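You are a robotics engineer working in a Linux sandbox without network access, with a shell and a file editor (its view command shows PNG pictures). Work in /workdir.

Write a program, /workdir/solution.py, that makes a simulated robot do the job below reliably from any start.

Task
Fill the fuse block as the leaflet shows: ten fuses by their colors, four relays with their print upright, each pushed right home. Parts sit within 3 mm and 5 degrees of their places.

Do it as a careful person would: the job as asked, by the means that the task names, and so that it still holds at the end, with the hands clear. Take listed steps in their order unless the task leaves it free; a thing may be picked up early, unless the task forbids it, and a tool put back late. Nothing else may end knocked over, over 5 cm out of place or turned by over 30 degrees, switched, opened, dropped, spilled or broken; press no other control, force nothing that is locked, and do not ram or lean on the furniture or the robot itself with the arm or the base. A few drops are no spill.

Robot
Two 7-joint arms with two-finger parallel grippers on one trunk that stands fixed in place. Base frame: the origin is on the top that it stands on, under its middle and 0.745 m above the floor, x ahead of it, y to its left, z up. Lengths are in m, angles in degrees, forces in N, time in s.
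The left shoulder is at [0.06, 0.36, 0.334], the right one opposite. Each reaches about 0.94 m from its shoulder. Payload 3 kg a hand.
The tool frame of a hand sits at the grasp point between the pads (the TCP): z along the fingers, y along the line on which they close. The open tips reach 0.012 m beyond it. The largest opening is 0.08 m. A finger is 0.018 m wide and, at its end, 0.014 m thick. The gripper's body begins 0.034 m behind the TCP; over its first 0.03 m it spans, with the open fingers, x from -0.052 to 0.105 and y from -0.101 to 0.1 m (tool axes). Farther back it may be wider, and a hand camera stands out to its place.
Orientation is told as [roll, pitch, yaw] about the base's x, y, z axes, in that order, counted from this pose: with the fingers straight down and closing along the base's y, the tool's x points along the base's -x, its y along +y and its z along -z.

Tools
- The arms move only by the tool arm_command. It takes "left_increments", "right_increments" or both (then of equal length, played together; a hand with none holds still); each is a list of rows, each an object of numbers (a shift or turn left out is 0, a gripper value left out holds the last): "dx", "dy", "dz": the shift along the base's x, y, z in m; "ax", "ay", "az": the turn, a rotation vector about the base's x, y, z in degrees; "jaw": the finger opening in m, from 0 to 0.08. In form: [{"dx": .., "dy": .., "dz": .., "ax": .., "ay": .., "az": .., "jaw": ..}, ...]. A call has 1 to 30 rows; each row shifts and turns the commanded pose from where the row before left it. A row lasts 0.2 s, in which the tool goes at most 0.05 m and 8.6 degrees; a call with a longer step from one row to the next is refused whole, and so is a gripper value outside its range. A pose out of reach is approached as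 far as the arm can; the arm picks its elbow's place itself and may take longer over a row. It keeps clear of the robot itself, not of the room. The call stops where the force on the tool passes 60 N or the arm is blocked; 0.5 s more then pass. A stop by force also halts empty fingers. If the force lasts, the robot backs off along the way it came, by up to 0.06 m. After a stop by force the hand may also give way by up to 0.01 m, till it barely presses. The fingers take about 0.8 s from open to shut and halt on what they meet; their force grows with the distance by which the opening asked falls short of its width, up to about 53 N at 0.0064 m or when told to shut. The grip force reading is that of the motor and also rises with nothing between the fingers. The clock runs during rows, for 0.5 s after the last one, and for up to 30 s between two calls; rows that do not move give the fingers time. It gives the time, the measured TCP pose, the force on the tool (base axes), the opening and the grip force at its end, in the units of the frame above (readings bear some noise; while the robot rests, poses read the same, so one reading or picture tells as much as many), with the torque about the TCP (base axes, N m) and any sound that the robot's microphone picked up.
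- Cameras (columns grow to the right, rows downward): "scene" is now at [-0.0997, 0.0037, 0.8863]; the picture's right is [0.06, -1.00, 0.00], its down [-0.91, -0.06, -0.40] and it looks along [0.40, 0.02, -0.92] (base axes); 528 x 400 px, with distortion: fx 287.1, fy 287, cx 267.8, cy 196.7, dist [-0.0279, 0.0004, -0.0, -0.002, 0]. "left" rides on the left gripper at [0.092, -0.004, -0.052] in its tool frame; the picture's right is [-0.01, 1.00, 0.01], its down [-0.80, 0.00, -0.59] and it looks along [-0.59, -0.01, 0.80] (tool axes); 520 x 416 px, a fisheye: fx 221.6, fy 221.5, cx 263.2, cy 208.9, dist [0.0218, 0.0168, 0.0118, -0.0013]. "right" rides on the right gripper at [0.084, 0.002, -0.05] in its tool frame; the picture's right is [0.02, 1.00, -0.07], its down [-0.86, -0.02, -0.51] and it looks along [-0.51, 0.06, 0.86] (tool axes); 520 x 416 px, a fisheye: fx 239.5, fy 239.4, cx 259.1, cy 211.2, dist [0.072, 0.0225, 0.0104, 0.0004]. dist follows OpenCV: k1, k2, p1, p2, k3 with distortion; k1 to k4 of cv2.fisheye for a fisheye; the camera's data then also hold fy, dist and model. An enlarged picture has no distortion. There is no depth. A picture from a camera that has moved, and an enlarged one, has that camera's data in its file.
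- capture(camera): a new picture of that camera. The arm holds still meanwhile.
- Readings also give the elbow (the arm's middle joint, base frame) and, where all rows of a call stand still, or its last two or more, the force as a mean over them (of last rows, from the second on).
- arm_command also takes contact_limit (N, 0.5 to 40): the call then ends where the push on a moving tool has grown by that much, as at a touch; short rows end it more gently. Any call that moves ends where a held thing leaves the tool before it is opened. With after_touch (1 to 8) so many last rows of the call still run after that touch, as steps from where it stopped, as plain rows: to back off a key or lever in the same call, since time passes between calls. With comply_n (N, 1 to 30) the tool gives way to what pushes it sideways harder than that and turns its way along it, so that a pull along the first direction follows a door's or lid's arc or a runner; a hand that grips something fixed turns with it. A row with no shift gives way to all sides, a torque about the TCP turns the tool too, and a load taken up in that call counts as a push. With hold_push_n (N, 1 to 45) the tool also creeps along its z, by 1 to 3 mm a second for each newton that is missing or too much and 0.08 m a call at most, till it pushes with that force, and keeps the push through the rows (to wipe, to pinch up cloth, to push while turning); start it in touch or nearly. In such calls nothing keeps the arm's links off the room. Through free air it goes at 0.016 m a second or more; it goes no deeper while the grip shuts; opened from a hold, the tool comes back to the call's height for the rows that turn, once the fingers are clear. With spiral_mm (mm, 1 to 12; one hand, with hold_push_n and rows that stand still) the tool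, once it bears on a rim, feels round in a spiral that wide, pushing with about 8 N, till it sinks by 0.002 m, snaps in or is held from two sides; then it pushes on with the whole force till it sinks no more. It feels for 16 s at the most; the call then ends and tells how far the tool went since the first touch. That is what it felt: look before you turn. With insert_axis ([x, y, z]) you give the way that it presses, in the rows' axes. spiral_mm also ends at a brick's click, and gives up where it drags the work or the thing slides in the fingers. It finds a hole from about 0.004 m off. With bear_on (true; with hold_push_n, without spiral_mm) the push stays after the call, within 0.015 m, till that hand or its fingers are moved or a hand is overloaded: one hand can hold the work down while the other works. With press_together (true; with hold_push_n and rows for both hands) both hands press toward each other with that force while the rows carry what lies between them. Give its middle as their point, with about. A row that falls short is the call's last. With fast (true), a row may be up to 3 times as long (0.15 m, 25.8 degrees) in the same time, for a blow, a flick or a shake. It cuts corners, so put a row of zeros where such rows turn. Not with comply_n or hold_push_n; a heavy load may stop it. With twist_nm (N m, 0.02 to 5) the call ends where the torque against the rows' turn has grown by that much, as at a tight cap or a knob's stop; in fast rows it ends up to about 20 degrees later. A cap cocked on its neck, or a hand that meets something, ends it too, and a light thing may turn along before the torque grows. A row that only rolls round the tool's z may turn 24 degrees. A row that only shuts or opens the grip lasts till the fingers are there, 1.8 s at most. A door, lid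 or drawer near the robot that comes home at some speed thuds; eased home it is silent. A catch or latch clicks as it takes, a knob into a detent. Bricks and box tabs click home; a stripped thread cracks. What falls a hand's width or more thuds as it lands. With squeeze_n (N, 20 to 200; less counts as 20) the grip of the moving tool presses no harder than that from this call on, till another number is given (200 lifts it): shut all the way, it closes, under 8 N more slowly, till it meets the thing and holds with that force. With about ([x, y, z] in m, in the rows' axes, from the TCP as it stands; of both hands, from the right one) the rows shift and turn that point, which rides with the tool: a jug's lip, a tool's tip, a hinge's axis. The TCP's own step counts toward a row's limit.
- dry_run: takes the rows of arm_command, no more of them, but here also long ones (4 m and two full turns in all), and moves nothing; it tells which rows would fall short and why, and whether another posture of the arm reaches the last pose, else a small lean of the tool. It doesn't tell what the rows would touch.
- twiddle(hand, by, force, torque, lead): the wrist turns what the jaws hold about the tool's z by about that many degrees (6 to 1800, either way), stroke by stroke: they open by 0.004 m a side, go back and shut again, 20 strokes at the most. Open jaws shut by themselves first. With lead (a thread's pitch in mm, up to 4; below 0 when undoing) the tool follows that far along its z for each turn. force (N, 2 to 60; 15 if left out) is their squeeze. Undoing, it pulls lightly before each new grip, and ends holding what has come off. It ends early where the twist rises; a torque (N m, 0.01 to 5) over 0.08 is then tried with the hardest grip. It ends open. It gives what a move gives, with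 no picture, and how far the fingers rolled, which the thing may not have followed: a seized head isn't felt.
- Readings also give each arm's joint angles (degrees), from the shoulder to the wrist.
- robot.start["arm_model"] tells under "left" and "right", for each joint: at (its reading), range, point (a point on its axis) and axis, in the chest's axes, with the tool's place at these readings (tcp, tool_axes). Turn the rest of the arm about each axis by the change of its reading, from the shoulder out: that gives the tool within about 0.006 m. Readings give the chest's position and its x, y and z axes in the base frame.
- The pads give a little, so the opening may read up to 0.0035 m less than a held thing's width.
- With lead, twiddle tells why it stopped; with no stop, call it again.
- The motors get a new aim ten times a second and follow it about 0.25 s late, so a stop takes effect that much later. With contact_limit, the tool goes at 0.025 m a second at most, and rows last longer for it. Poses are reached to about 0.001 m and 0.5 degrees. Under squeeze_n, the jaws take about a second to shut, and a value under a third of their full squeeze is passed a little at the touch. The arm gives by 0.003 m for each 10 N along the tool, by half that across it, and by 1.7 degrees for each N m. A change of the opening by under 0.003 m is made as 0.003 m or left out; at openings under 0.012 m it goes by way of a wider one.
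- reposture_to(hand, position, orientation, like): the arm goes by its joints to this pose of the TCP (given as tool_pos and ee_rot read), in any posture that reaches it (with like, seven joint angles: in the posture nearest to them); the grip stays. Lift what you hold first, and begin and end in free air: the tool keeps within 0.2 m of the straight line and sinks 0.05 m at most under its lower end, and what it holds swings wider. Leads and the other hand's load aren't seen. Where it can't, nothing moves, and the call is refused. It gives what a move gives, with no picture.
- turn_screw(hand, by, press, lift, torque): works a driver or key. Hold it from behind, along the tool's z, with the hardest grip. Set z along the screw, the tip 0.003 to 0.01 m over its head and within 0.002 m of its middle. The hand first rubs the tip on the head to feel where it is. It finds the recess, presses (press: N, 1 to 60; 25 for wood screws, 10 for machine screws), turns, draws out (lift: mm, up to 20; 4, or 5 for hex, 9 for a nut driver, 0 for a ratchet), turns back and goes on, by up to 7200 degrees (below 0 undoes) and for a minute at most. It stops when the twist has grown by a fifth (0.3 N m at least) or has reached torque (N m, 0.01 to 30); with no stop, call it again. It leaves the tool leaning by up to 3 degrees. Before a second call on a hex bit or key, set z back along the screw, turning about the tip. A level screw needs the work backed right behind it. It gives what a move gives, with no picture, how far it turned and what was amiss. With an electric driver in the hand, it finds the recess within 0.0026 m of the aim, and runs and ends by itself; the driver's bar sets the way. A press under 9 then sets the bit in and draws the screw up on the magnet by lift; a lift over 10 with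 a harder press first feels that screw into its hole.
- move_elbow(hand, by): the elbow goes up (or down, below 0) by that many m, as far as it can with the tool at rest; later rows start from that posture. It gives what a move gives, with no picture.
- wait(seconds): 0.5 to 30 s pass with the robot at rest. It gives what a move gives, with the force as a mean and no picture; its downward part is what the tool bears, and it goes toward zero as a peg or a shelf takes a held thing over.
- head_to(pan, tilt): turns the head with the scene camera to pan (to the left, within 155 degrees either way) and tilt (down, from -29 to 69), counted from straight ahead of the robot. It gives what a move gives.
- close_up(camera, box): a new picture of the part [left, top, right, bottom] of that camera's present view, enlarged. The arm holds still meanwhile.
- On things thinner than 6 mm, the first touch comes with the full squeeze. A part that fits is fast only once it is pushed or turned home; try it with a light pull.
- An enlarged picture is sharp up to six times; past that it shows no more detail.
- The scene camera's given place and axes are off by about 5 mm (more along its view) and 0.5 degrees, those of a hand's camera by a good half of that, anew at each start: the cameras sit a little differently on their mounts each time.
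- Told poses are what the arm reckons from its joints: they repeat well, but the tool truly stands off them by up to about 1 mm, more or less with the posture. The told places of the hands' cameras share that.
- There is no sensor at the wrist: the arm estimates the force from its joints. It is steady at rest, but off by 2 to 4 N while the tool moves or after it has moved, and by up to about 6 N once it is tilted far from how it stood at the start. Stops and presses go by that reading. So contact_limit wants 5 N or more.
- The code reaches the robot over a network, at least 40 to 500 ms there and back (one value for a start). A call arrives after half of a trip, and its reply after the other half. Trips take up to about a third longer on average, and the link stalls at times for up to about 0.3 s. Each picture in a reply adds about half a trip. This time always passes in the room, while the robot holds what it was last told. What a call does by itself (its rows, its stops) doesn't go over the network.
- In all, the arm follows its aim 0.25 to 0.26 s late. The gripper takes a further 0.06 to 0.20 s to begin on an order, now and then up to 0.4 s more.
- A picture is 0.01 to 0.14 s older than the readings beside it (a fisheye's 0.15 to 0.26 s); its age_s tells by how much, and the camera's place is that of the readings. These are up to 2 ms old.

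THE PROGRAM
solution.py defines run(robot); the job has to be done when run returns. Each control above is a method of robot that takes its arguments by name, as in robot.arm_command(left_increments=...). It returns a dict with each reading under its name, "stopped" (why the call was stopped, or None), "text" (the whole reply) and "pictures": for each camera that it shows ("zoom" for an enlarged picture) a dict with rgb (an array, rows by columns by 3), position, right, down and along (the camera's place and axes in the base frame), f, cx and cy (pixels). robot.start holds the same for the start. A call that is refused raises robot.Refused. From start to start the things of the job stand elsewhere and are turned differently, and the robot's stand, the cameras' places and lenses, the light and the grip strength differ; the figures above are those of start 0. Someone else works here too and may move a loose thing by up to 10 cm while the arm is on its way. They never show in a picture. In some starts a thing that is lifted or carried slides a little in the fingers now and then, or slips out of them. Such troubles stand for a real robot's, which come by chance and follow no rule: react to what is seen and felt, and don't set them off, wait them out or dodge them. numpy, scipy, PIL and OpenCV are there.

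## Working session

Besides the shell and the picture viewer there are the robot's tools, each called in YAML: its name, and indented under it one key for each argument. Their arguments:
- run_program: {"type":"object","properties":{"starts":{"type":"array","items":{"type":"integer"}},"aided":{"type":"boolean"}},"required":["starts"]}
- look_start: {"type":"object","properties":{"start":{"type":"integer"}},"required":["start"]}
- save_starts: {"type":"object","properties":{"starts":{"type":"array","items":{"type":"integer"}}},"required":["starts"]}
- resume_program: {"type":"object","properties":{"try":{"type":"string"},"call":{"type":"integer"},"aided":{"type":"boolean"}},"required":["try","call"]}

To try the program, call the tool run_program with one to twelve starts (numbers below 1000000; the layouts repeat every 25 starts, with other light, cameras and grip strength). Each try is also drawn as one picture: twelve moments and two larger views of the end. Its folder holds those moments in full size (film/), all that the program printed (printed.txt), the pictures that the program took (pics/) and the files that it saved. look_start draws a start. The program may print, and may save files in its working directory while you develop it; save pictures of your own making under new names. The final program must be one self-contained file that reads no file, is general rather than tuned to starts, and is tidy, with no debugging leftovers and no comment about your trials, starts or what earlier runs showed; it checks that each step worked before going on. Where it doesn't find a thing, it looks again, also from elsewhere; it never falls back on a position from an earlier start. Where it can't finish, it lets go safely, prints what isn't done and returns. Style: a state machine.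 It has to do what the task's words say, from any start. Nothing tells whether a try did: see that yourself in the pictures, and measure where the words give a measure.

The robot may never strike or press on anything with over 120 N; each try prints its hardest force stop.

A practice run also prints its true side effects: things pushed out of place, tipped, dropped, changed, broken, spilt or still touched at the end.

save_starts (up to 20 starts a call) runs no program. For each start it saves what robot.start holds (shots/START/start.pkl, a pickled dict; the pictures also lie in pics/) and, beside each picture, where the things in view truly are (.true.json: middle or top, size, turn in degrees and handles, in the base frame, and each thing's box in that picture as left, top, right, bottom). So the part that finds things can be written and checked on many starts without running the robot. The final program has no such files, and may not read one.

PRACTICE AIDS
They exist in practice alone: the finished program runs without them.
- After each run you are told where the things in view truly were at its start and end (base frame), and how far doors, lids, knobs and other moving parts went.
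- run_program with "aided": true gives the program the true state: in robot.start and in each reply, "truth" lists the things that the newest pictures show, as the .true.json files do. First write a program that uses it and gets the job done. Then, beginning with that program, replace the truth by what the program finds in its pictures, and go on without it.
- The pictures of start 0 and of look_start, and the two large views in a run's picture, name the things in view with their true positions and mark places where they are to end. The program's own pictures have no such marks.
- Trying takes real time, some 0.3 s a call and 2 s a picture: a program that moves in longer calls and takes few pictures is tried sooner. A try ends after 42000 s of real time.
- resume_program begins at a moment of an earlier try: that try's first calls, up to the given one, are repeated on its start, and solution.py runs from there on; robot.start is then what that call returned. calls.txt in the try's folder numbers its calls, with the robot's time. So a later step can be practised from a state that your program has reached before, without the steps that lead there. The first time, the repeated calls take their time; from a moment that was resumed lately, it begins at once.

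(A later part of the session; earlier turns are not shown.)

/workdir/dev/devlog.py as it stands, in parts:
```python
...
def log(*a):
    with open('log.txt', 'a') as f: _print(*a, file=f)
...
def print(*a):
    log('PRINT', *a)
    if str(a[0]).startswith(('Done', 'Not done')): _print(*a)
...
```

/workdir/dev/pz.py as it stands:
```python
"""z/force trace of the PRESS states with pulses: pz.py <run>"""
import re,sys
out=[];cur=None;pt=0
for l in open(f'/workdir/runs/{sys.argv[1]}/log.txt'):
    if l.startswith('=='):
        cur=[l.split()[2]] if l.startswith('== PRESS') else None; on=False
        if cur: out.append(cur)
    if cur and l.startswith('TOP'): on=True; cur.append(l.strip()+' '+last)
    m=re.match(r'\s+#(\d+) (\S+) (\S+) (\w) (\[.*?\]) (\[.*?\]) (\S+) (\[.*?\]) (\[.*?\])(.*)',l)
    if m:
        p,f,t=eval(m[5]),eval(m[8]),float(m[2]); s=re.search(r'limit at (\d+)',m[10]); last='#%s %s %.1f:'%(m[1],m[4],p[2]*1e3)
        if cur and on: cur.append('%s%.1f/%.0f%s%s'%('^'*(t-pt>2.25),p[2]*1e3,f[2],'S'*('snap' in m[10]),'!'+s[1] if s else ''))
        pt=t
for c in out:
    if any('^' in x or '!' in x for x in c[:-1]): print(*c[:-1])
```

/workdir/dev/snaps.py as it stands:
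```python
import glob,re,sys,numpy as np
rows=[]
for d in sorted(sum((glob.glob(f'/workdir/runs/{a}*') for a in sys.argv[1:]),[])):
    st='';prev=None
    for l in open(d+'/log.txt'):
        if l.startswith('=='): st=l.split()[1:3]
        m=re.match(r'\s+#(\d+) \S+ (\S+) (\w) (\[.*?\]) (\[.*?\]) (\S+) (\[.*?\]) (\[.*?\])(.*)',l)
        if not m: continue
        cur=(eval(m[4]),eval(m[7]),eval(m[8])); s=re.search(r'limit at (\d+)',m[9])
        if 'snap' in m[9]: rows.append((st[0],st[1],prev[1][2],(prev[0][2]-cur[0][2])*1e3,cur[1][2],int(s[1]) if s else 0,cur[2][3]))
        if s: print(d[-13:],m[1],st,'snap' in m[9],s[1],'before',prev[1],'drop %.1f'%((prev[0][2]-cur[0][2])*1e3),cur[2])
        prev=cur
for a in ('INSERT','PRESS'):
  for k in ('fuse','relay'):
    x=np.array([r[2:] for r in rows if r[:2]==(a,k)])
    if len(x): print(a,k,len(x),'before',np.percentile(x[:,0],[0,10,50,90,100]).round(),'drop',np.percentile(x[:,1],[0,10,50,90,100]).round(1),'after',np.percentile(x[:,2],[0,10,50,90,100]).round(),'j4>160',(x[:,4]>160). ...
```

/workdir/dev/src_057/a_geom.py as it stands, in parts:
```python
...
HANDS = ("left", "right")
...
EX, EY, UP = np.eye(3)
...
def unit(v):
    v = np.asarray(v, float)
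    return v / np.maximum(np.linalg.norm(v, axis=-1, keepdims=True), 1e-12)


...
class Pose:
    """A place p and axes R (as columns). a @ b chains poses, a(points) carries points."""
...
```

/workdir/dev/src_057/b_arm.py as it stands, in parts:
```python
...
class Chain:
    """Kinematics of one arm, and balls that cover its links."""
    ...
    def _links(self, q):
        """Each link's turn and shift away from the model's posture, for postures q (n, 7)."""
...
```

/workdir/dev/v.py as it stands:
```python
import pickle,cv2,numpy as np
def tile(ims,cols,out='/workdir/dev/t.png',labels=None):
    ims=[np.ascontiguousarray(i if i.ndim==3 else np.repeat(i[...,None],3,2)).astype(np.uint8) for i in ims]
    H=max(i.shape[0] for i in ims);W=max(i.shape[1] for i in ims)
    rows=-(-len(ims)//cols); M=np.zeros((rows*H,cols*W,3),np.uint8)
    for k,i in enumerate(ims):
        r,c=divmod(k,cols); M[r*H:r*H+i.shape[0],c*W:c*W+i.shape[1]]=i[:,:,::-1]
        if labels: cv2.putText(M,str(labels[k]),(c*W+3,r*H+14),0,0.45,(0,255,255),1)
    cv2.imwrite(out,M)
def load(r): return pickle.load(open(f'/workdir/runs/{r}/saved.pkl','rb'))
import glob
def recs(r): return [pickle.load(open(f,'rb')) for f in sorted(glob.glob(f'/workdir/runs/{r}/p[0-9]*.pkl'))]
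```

```bash
cd /workdir/dev; python snaps.py 061; python pz.py 061_start5001 | cut -c1-700
```

```text
061_start5000 886 ['LAY', 'fuse'] False 63 before [2.0, 0.4, 0.2] drop 1.3 [-2, 35, 49, 162, -130, 23, 81]
061_start5001 848 ['PRESS', 'fuse'] True 60 before [-4.1, 2.3, 34.9] drop 3.6 [-32, 7, 1, 164, -1, 7, -125]
061_start5001 955 ['PRESS', 'fuse'] True 136 before [-3.7, 0.4, 35.9] drop 4.0 [-29, 5, 4, 168, -4, 6, 62]
061_start5001 1130 ['PRESS', 'fuse'] True 108 before [-3.6, 2.4, 34.0] drop 3.7 [-29, 6, 1, 166, -2, 6, -122]
061_start5001 1288 ['PRESS', 'fuse'] True 60 before [-3.3, 0.7, 33.2] drop 4.3 [25, 23, -47, 148, -130, -22, 17]
061_start5001 1341 ['PRESS', 'fuse'] True 61 before [-3.4, 0.5, 30.6] drop 3.7 [-31, 8, -1, 161, 1, 9, 49]
061_start5003 392 ['INSERT', 'relay'] False 60 before [-2.4, 1.0, 8.0] drop 0.5 [47, 14, 0, 150, -2, 14, 51]
061_start5012 319 ['INSERT', 'relay'] False 60 before [-0.7, 0.0, 2.2] drop 0.3 [40, 13, 1, 149, 0, 18, 43]
INSERT fuse 76 before [-3.  0. 12. 18. 20.] drop [ 0.5  1.3  3.5 10.3 11.1] after [-1.  1. 12. 18. 23.] j4>160 5
INSERT relay 10 before [ 1. 11. 15. 19. 20.] drop [0.6 0.8 1.4 3.1 4.7] after [ 3. 12. 17. 20. 20.] j4>160 1
PRESS fuse 44 before [12. 19. 24. 34. 38.] drop [1.7 2.3 3.9 4.3 4.4] after [-0.  8. 19. 27. 34.] j4>160 5
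PRESS relay 38 before [ 4.  8. 17. 19. 26.] drop [0.  0.2 1.5 2.4 2.9] after [ 2.  6. 17. 21. 25.] j4>160 2
relay TOP 5.1 #258 r 70.1: 70.0/6 70.0/11 69.9/17 69.7/22 69.7/1 69.7/8 ^69.9/7 ^69.6/7 ^69.6/7 ^69.5/8 ^69.5/6 ^69.5/6 ^68.6/4 68.6/10 68.5/15 67.6/17 65.0/16S 65.0/0 65.0/6 65.0/11 64.9/17 64.9/23 64.9/28 64.9/34 64.9/39 65.2/0
relay TOP 5.6 #361 r 70.6: 70.3/6 70.3/12 70.2/17 69.8/22 70.2/4 70.1/7 ^70.1/10 ^69.8/9 ^69.9/10 ^69.7/11 ^69.8/11 ^69.5/10 ^69.2/7 ^69.1/7 69.1/14 69.1/20 69.1/27 69.5/2 69.4/11 ^69.4/11 ^69.6/11 ^69.5/12 ^69.5/13 ^69.2/10 ^67.9/6 67.8/15 66.5/19S 66.5/2 66.4/10 65.7/18 65.4/20 65.3/29 65.2/39 65.3/1
relay TOP 5.5 #478 r 70.5: 70.5/6 70.4/11 70.4/16 70.3/21 70.3/0 70.3/9 ^70.3/9 ^70.2/9 ^70.1/9 ^69.9/5 ^69.7/6 ^69.6/6 ^69.7/7 ^69.5/6 ^69.3/5 ^68.4/2 68.4/9 68.4/14 68.4/19 68.3/24 68.5/0 68.4/8 ^68.5/9 ^68.5/6 ^68.3/6 ^68.1/8 ^67.5/5 ^67.1/6 67.1/10 67.1/16 67.1/21 68.0/0 67.1/9 ^67.1/6 ^67.0/7 ^67.1/6 ^66.9/7 66.9/13 66.9/18 66.9/23 67.7/-0 66.7/5 ^66.7/7 ^66.6/5 66.6/12 66.6/17 66.6/23S 67.3/-1 66.6/3 66.6/9 66.5/14 66.5/20 66.4/25 65.0/26 65.0/34 64.9/36 64.9/41 66.0/-1
relay TOP 4.2 #587 r 69.2: 69.2/4 69.2/8 69.1/14 69.1/19 69.1/24 69.1/-2 69.1/6 ^69.0/9 ^68.9/9 ^68.9/8 ^68.9/9 ^68.6/9 ^67.1/4 67.1/9 67.0/14 67.0/19 65.0/18S 65.1/0 65.0/6 65.0/10 65.0/16 65.0/21 65.0/26 65.0/30 65.0/36 65.0/40 65.1/0
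fuse TOP 5.5 #840 r 66.8: 66.7/7 66.7/12 66.7/18 66.3/22 65.7/26 65.2/30 64.7/35 61.1/-0S!60 60.9/-0 60.8/5 60.8/10 60.7/16 60.7/21 60.7/26 60.6/31 60.6/36 60.6/42 60.8/2
fuse TOP 5.4 #947 r 66.7: 66.7/6 66.6/13 66.6/18 66.1/23 65.7/27 65.1/32 64.7/36 60.7/6S!136 60.9/5 60.8/12 60.8/17 60.7/22 60.7/28 60.6/34 60.6/36 60.8/6
fuse TOP 5.4 #1122 r 66.7: 66.6/6 66.6/11 66.5/16 65.9/20 65.5/24 65.1/30 64.6/34 60.9/7S!108 61.1/2 61.0/6 60.9/12 60.9/18 60.8/24 60.8/29 60.7/35 60.7/39 61.0/2
fuse TOP 6.1 #1281 r 67.4: 67.4/7 67.0/13 66.7/17 66.0/22 65.7/28 65.1/33 60.8/2S!60 60.8/1 60.8/7 60.7/14 60.7/21 60.6/28 60.6/35 60.5/41 60.7/0
fuse TOP 5.5 #1333 r 66.8: 66.7/4 66.7/9 66.6/15 66.3/19 65.8/22 65.4/27 65.1/31 61.4/0S!61 60.8/2 60.8/6 60.8/11 60.7/17 60.7/22 60.7/27 60.6/32 60.6/37 60.7/2
```

```bash
cd /workdir/dev; sed -n 60,135p src/b_arm.py | grep -n "def \|jacob\|cross" ; grep -n "class Chain" -A42 src/b_arm.py | grep -A22 "def frames\|def tools" | head -50; head -12 lib.py
```

```text
1:    def balls(self, q):
5:    def solve(self, p, R, q, straight=False):
22:            J = np.concatenate([np.cross(axis, tip[:, None] - point), 0.25 * axis], -1)
31:    def seeds(self, p):
42:    def own_gap(self, balls):
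53:def ball_gap(a, ra, b, rb):
63:    def distance(self, points):
67:    def hides(self, points, eye):
74:    def corners(self):
from v import *
import time,sys
for _f in sorted(glob.glob('/workdir/dev/src/*.py')): exec(compile(open(_f).read(),_f,'exec'))
np.set_printoptions(precision=4,suppress=True,linewidth=200)
class M0:
    def __init__(s): s.error=Pose()
def pics(run):
    R=recs(run); ms={h:M0() for h in HANDS}
    for h in HANDS: ms[h].error=Pose(*R[-1]['err'][h])
    out=[]
    for r,f in zip(R,sorted(glob.glob(f'/workdir/runs/{run}/p[0-9]*.pkl'))):
        p=Picture(r['pic'],ms[r['hand']]); p.rec=r; p.n=int(f[-8:-4]); out.append(p)
```

```bash
cd /workdir/dev; sed -n 36,59p src/b_arm.py; sed -n 76,84p src/b_arm.py
```

```text
            yield 7, self.tool([0, 0, z]), 0.048
        for y, z in itertools.product(np.linspace(-0.08, 0.08, 7), (-0.054, -0.085, -0.115)):
            yield 7, self.tool([0, y, z]), 0.026
        for x, z, r in ((0.094, -0.067, 0.022), (0.06, -0.08, 0.015), (-0.036, -0.062, 0.024)):
            yield 7, self.tool([x, 0, z]), r
        for y, z in itertools.product((-0.032, 0.0, 0.032), (-0.022, 0.0)):
            yield 7, self.tool([0, y, z]), 0.014

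    def _links(self, q):
        """Each link's turn and shift away from the model's posture, for postures q (n, 7)."""
        angle = np.radians(q - self.at)[..., None, None]
        local = np.eye(3) + np.sin(angle) * self.skew + (1 - np.cos(angle)) * (self.skew @ self.skew)
        R = np.empty((len(q), 8, 3, 3))
        t = np.zeros((len(q), 8, 3))
        R[:, 0] = np.eye(3)
        for j in range(7):
            R[:, j + 1] = R[:, j] @ local[:, j]
            t[:, j + 1] = t[:, j] + (R[:, j] - R[:, j + 1]) @ self.point[j]
        return R, t

    def tools(self, q):
        R, t = self._links(np.atleast_2d(q))
        return R[:, 7] @ self.tool.p + t[:, 7], R[:, 7] @ self.tool.R

            there = np.linalg.norm(miss, axis=1) < 0.5 * MM
            if step == steps or (straight and there.all()):
                return q, there
            axis = np.einsum("njab,jb->nja", turns[:, :7], self.axis)
            point = np.einsum("njab,jb->nja", turns[:, :7], self.point) + shifts[:, :7]
            J = np.concatenate([np.cross(axis, tip[:, None] - point), 0.25 * axis], -1)
            ease = np.clip(low + 20 - q, 0, None) - np.clip(q - high + 20, 0, None)
            ease = np.radians(ease) * easing * (step < steps - 6)
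            free = J * np.clip(np.minimum(q - low, high - q) / (2 if straight else 8), 0.02, 1)[..., None]
```

```bash
cd /workdir/dev; cat > kfit.py <<'E'
"""fit joint compliances from logged fingertip pushes"""
from lib import *
import re
from scipy.optimize import nnls
st=pickle.load(open('/workdir/shots/0/start.pkl','rb')); chest=Pose(st["chest position"], np.array(st["chest axes"]).T)
CH={h[0]:Chain(st['arm_model'][h],chest) for h in HANDS}
def jac(h,q):
    c=CH[h]; R,t=c._links(np.array([q],float)); tip=R[0,7]@c.tool.p+t[0,7]
    ax=np.einsum("jab,jb->ja",R[0,:7],c.axis); pt=np.einsum("jab,jb->ja",R[0,:7],c.point)+t[0,:7]
    return np.cross(ax,tip-pt),np.cross(ax,tip-0.012*UP-pt),unit((tip-c.point[0])*[1,1,0])
D=[]
for d in sorted(sum((glob.glob(f'/workdir/runs/{a}*') for a in ('044','054','060','061')),[])):
    on=False;seq=[];pt=0
    for l in open(d+'/log.txt'):
        if l.startswith('=='): on=False
        if l.startswith('TOP'): on=True; seq=[last]
        m=re.match(r'\s+#(\d+) (\S+) (\S+) (\w) (\[.*?\]) (\[.*?\]) (\S+) (\[.*?\]) (\[.*?\])(.*)',l)
        if not m: continue
        last=(np.array(eval(m[5]))*1e3,np.array(eval(m[8])),eval(m[9]),m[4]); dt=float(m[2])-pt; pt=float(m[2])
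        if not on: continue
        if dt>2.2 or 'limit' in m[10]: on=False; continue
        if len(seq)>1 and last[1][2]<seq[-1][1][2]-8 and 'snap' not in m[10]:
            if seq[-1][1][2]>20:
                rest=seq[0][1]*[1,1,0]; aim=seq[0][0]+np.r_[0.2*sum(s[1]-rest for s in seq[1:-1])[:2],-2*(len(seq)-1)]
                D.append((last[3],seq[-1][2],aim-seq[-1][0],seq[-1][1]-rest,d[-9:]))
            seq=[last]
        else: seq.append(last)
A=[];b=[]
for h,q,fl,F,_ in D:
    J,Jt,_=jac(h,q); A.append((J*(Jt@-F)[:,None]).T); b.append(fl)
A,b=np.array(A),np.array(b); big=np.array([d[3][2]>34 for d in D])
c,_=nnls(A[big].reshape(-1,7),b[big].ravel()); print(len(D),big.sum(),'stiffness',1e3/np.maximum(c,1e-3))
res=b-A@c; print('resid mm',res[big].std(0),res[~big].std(0),'raw',b[big].std(0))
T=[]
for (h,q,fl,F,_),r in zip(D,res):
    J,Jt,rad=jac(h,q); C=(J.T*c)@Jt; tan=np.cross(UP,rad); f=C@-UP; T.append((q[3],F[2],fl@rad/F[2],f@rad,fl[2]/F[2],f[2],F@rad,F@tan,1/(rad@C@rad),1/(tan@C@tan),fl@tan/F[2],f@tan))
T=np.array(T)
for lo,hi in((60,105),(105,120),(120,135),(135,150),(150,160),(160,175)):
  for B in (big,~big):
    s=T[B&(T[:,0]>=lo)&(T[:,0]<hi)]
    if len(s): print(lo,len(s),'F %.0f rad meas %.3f model %.3f | z meas %.2f model %.2f | Frad %.1f Ftan %.1f | k %.1f %.1f | tan %.3f %.3f'%tuple(s.mean(0)[1:]),'sd %.3f %.3f'%(s[:,2].std(),s[:,10].std()))
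E
OMP_NUM_THREADS=1 python kfit.py
```

```text
313 169 stiffness [1000000.         667.0259     919.5561 1000000.     1000000.     1000000.           0.0001]
resid mm [0.6454 2.023  3.4589] [0.6953 1.4462 2.0978] raw [0.8765 3.4563 4.0278]
60 7 F 48 rad meas -0.161 model -0.267 | z meas -0.59 model -0.73 | Frad -3.7 Ftan 0.2 | k 9.6 2.0 | tan 0.004 0.006 sd 0.012 0.016
60 6 F 22 rad meas -0.112 model -0.259 | z meas -0.55 model -0.67 | Frad -1.2 Ftan -0.2 | k 8.6 1.6 | tan 0.020 -0.001 sd 0.026 0.019
105 25 F 43 rad meas -0.144 model -0.237 | z meas -0.52 model -0.56 | Frad -3.6 Ftan 0.1 | k 8.2 2.1 | tan 0.000 0.000 sd 0.013 0.010
105 28 F 23 rad meas -0.110 model -0.235 | z meas -0.51 model -0.57 | Frad -2.2 Ftan 0.5 | k 8.5 2.1 | tan -0.002 0.002 sd 0.035 0.028
120 48 F 40 rad meas -0.127 model -0.215 | z meas -0.47 model -0.46 | Frad -3.6 Ftan 0.2 | k 7.5 2.1 | tan -0.001 -0.002 sd 0.015 0.011
120 39 F 24 rad meas -0.106 model -0.212 | z meas -0.47 model -0.45 | Frad -2.1 Ftan 0.1 | k 8.5 2.2 | tan 0.001 -0.002 sd 0.038 0.022
135 48 F 41 rad meas -0.108 model -0.182 | z meas -0.42 model -0.33 | Frad -3.6 Ftan 0.2 | k 8.0 -15.9 | tan -0.002 -0.003 sd 0.027 0.011
135 32 F 24 rad meas -0.066 model -0.159 | z meas -0.38 model -0.28 | Frad -1.5 Ftan -0.0 | k 9.3 6.4 | tan -0.004 0.004 sd 0.040 0.018
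150 38 F 42 rad meas -0.088 model -0.154 | z meas -0.38 model -0.24 | Frad -3.3 Ftan -0.0 | k 9.7 26.9 | tan -0.001 -0.003 sd 0.024 0.012
150 28 F 22 rad meas -0.064 model -0.146 | z meas -0.36 model -0.23 | Frad -2.4 Ftan 0.1 | k 9.1 16.9 | tan -0.007 -0.011 sd 0.039 0.018
160 2 F 46 rad meas -0.088 model -0.139 | z meas -0.34 model -0.18 | Frad -2.3 Ftan 0.3 | k 7.0 7.7 | tan -0.003 0.010 sd 0.008 0.002
160 11 F 23 rad meas -0.067 model -0.139 | z meas -0.35 model -0.19 | Frad -1.0 Ftan -0.0 | k 8.3 -41.5 | tan -0.001 0.003 sd 0.028 0.019
```

```bash
cd /workdir/dev; python - <<'E'
s=open('kfit.py').read()
s=s[:s.index('A=[];b=[]')]+'''
A=[];b=[];X=[]
for h,q,fl,F,_ in D:
    J,Jt,rad=jac(h,q); A.append(np.c_[(J*(Jt@-F)[:,None]).T[:,:6],-F*[1,1,0],-F*[0,0,1]]); b.append(fl); tan=np.cross(UP,rad)
    X.append((q[3],F[2],fl@rad,fl@tan,fl[2],F@rad,F@tan,abs(q[2])>30 or abs(q[4])>60))
A,b,X=np.array(A),np.array(b),np.array(X); big=X[:,1]>34
c,_=nnls(A[big].reshape(-1,8),b[big].ravel()); print('stiffness',(1e3/np.maximum(c[:6],1e-2)).round(),c[6:],'resid',(b-A@c)[big].std(0))
L=[]
for h,q,fl,F,_ in D:
    J,Jt,rad=jac(h,q); C=(J[:6].T*c[:6])@Jt[:6]+np.diag(c[[6,6,7]]); f=C@-UP; L.append((f@rad/f[2],f@np.cross(UP,rad)/f[2],rad@np.linalg.inv(C)@rad))
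L=np.array(L)
for odd in (0,1):
 for lo,hi in((60,115),(115,135),(135,150),(150,175)):
    m=big&(X[:,0]>=lo)&(X[:,0]<hi)&(X[:,7]==odd); s=X[m]
    if len(s): print(odd,lo,len(s),'lean %.2f+-%.2f Frad %.1f tan %.2f+-%.2f'%((s[:,2]/s[:,4]).mean(),(s[:,2]/s[:,4]).std(),s[:,5].mean(),(s[:,3]/s[:,4]).mean(),(s[:,3]/s[:,4]).std()),'model',L[m].mean(0).round(2),L[m].std(0).round(2))
'''
open('kfit.py','w').write(s)
E
OMP_NUM_THREADS=1 python kfit.py
```

```text
stiffness [100000.   1671.   1967.   4053. 100000.   1641.] [0.   0.27] resid [0.5481 0.5227 0.9405]
0 60 19 lean 0.28+-0.02 Frad -3.5 tan -0.00+-0.02 model [ 0.27 -0.   13.42] [0.01 0.   1.67]
0 115 61 lean 0.27+-0.03 Frad -3.6 tan 0.00+-0.02 model [ 0.29  0.   11.13] [0.   0.   0.59]
0 135 45 lean 0.27+-0.02 Frad -3.8 tan 0.01+-0.02 model [0.29 0.   9.78] [0.   0.01 0.4 ]
0 150 38 lean 0.24+-0.04 Frad -3.3 tan 0.00+-0.03 model [0.28 0.   8.83] [0.   0.02 0.32]
1 135 3 lean 0.05+-0.04 Frad -0.4 tan -0.01+-0.03 model [ 0.15 -0.02  9.53] [0.01 0.05 0.25]
1 150 2 lean 0.04+-0.04 Frad -1.3 tan 0.01+-0.00 model [0.12 0.06 9.86] [0.  0.  0.5]
```

```bash
cd /workdir; ls dev dev/src; wc -l dev/src/*
```

```text
dev:
a.txt
b.txt
ba.py
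base.py
build.sh
cache_012_start0.pkl
cache_012_start1.pkl
cache_012_start10.pkl
cache_012_start11.pkl
cache_012_start2.pkl
cache_012_start3.pkl
cache_012_start5.pkl
cache_012_start6.pkl
cache_012_start7.pkl
cache_012_start8.pkl
cache_012_start9.pkl
cache_013_start12.pkl
cache_013_start13.pkl
cache_013_start14.pkl
cache_013_start15.pkl
cache_013_start16.pkl
cache_013_start17.pkl
cache_013_start18.pkl
cache_013_start19.pkl
cache_013_start20.pkl
cache_013_start21.pkl
cache_013_start22.pkl
cache_013_start29.pkl
calls.py
cases0.pkl
chk.py
col.pkl
devlog.py
e1.py
e2.py
e3.py
e4.py
e5.py
e6.py
e7.py
ed.py
endchk.py
ends.py
exp_handover.py
fake.py
final_036.py
final_045.py
fx.py
g.py
ghost_034_start211_1257.pkl
ghost_035_start207_1027.pkl
ghost_035_start231_922.pkl
ghost_043_start1005_1415.pkl
ghost_043_start1024_1349.pkl
ghost_043_start1024_886.pkl
ghost_044_start2001_991.pkl
ghost_044_start2017_969.pkl
ins.py
ins2.py
ins3.py
ins4.py
kfit.py
lib.py
lint.py
m0.png
m1.png
m2.png
mont.py
moves.pkl
o1
o2
pc.py
picks.py
post.pkl
pp.py
pv.py
pz.py
recal.py
recal2.py
refus.py
res0.pkl
res1.pkl
s0.txt
s1.txt
sim.py
sim0.txt
sim1.txt
slips.py
snaps.py
solution_019.py
src
src_014
src_030
src_033
src_036
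src_043
src_045
src_057
t.png
t0.png
t1.png
t1.py
t10.py
t11.py
t12.py
t13.py
t14.py
t15.py
t16.py
t17.py
t18.py
t19.py
t2.png
t2.py
t20.py
t21.py
t22.py
t23.py
t24.py
t25.py
t26.py
t27.py
t28.py
t29.py
t3.py
t30.py
t31.py
t32.py
t33.py
t34.py
t35.py
t36.py
t37.py
t38.py
t39.py
t4.py
t40.py
t41.py
t42.py
t43.py
t5.py
t6.py
t7.py
t8.py
t9.py
tconf.py
tdrag.py
tedge.py
tghost.py
tghost2.py
tile.py
tilt.py
top.py
tops.pkl
tpins.py
tprint.py
tr.py
trace.py
track.py
tri.py
tseat.py
tseat0.pkl
tseat1.pkl
tside.py
v.py
w1.py
w2.py
w3.py
w4.py
w5.py
x_cling.py
x_cling0.py
x_depth.py
x_fault.py
x_jab.py
x_letgo.py
x_probe.py
x_push.py
x_roll.py
x_sides.py
x_snap.py
x_snap2.py
x_stick.py
x_stuck.py
x_survey.py
x_tilt.py
x_tips.py
zf.py

dev/src:
a_geom.py
b_arm.py
c_cam.py
d_rig.py
e_block.py
f_parts.py
g_scene.py
h_plan.py
i_eyes.py
j_job.py
    81 dev/src/a_geom.py
   172 dev/src/b_arm.py
    60 dev/src/c_cam.py
   315 dev/src/d_rig.py
   201 dev/src/e_block.py
   217 dev/src/f_parts.py
   149 dev/src/g_scene.py
   457 dev/src/h_plan.py
   167 dev/src/i_eyes.py
   446 dev/src/j_job.py
  2265 total
```

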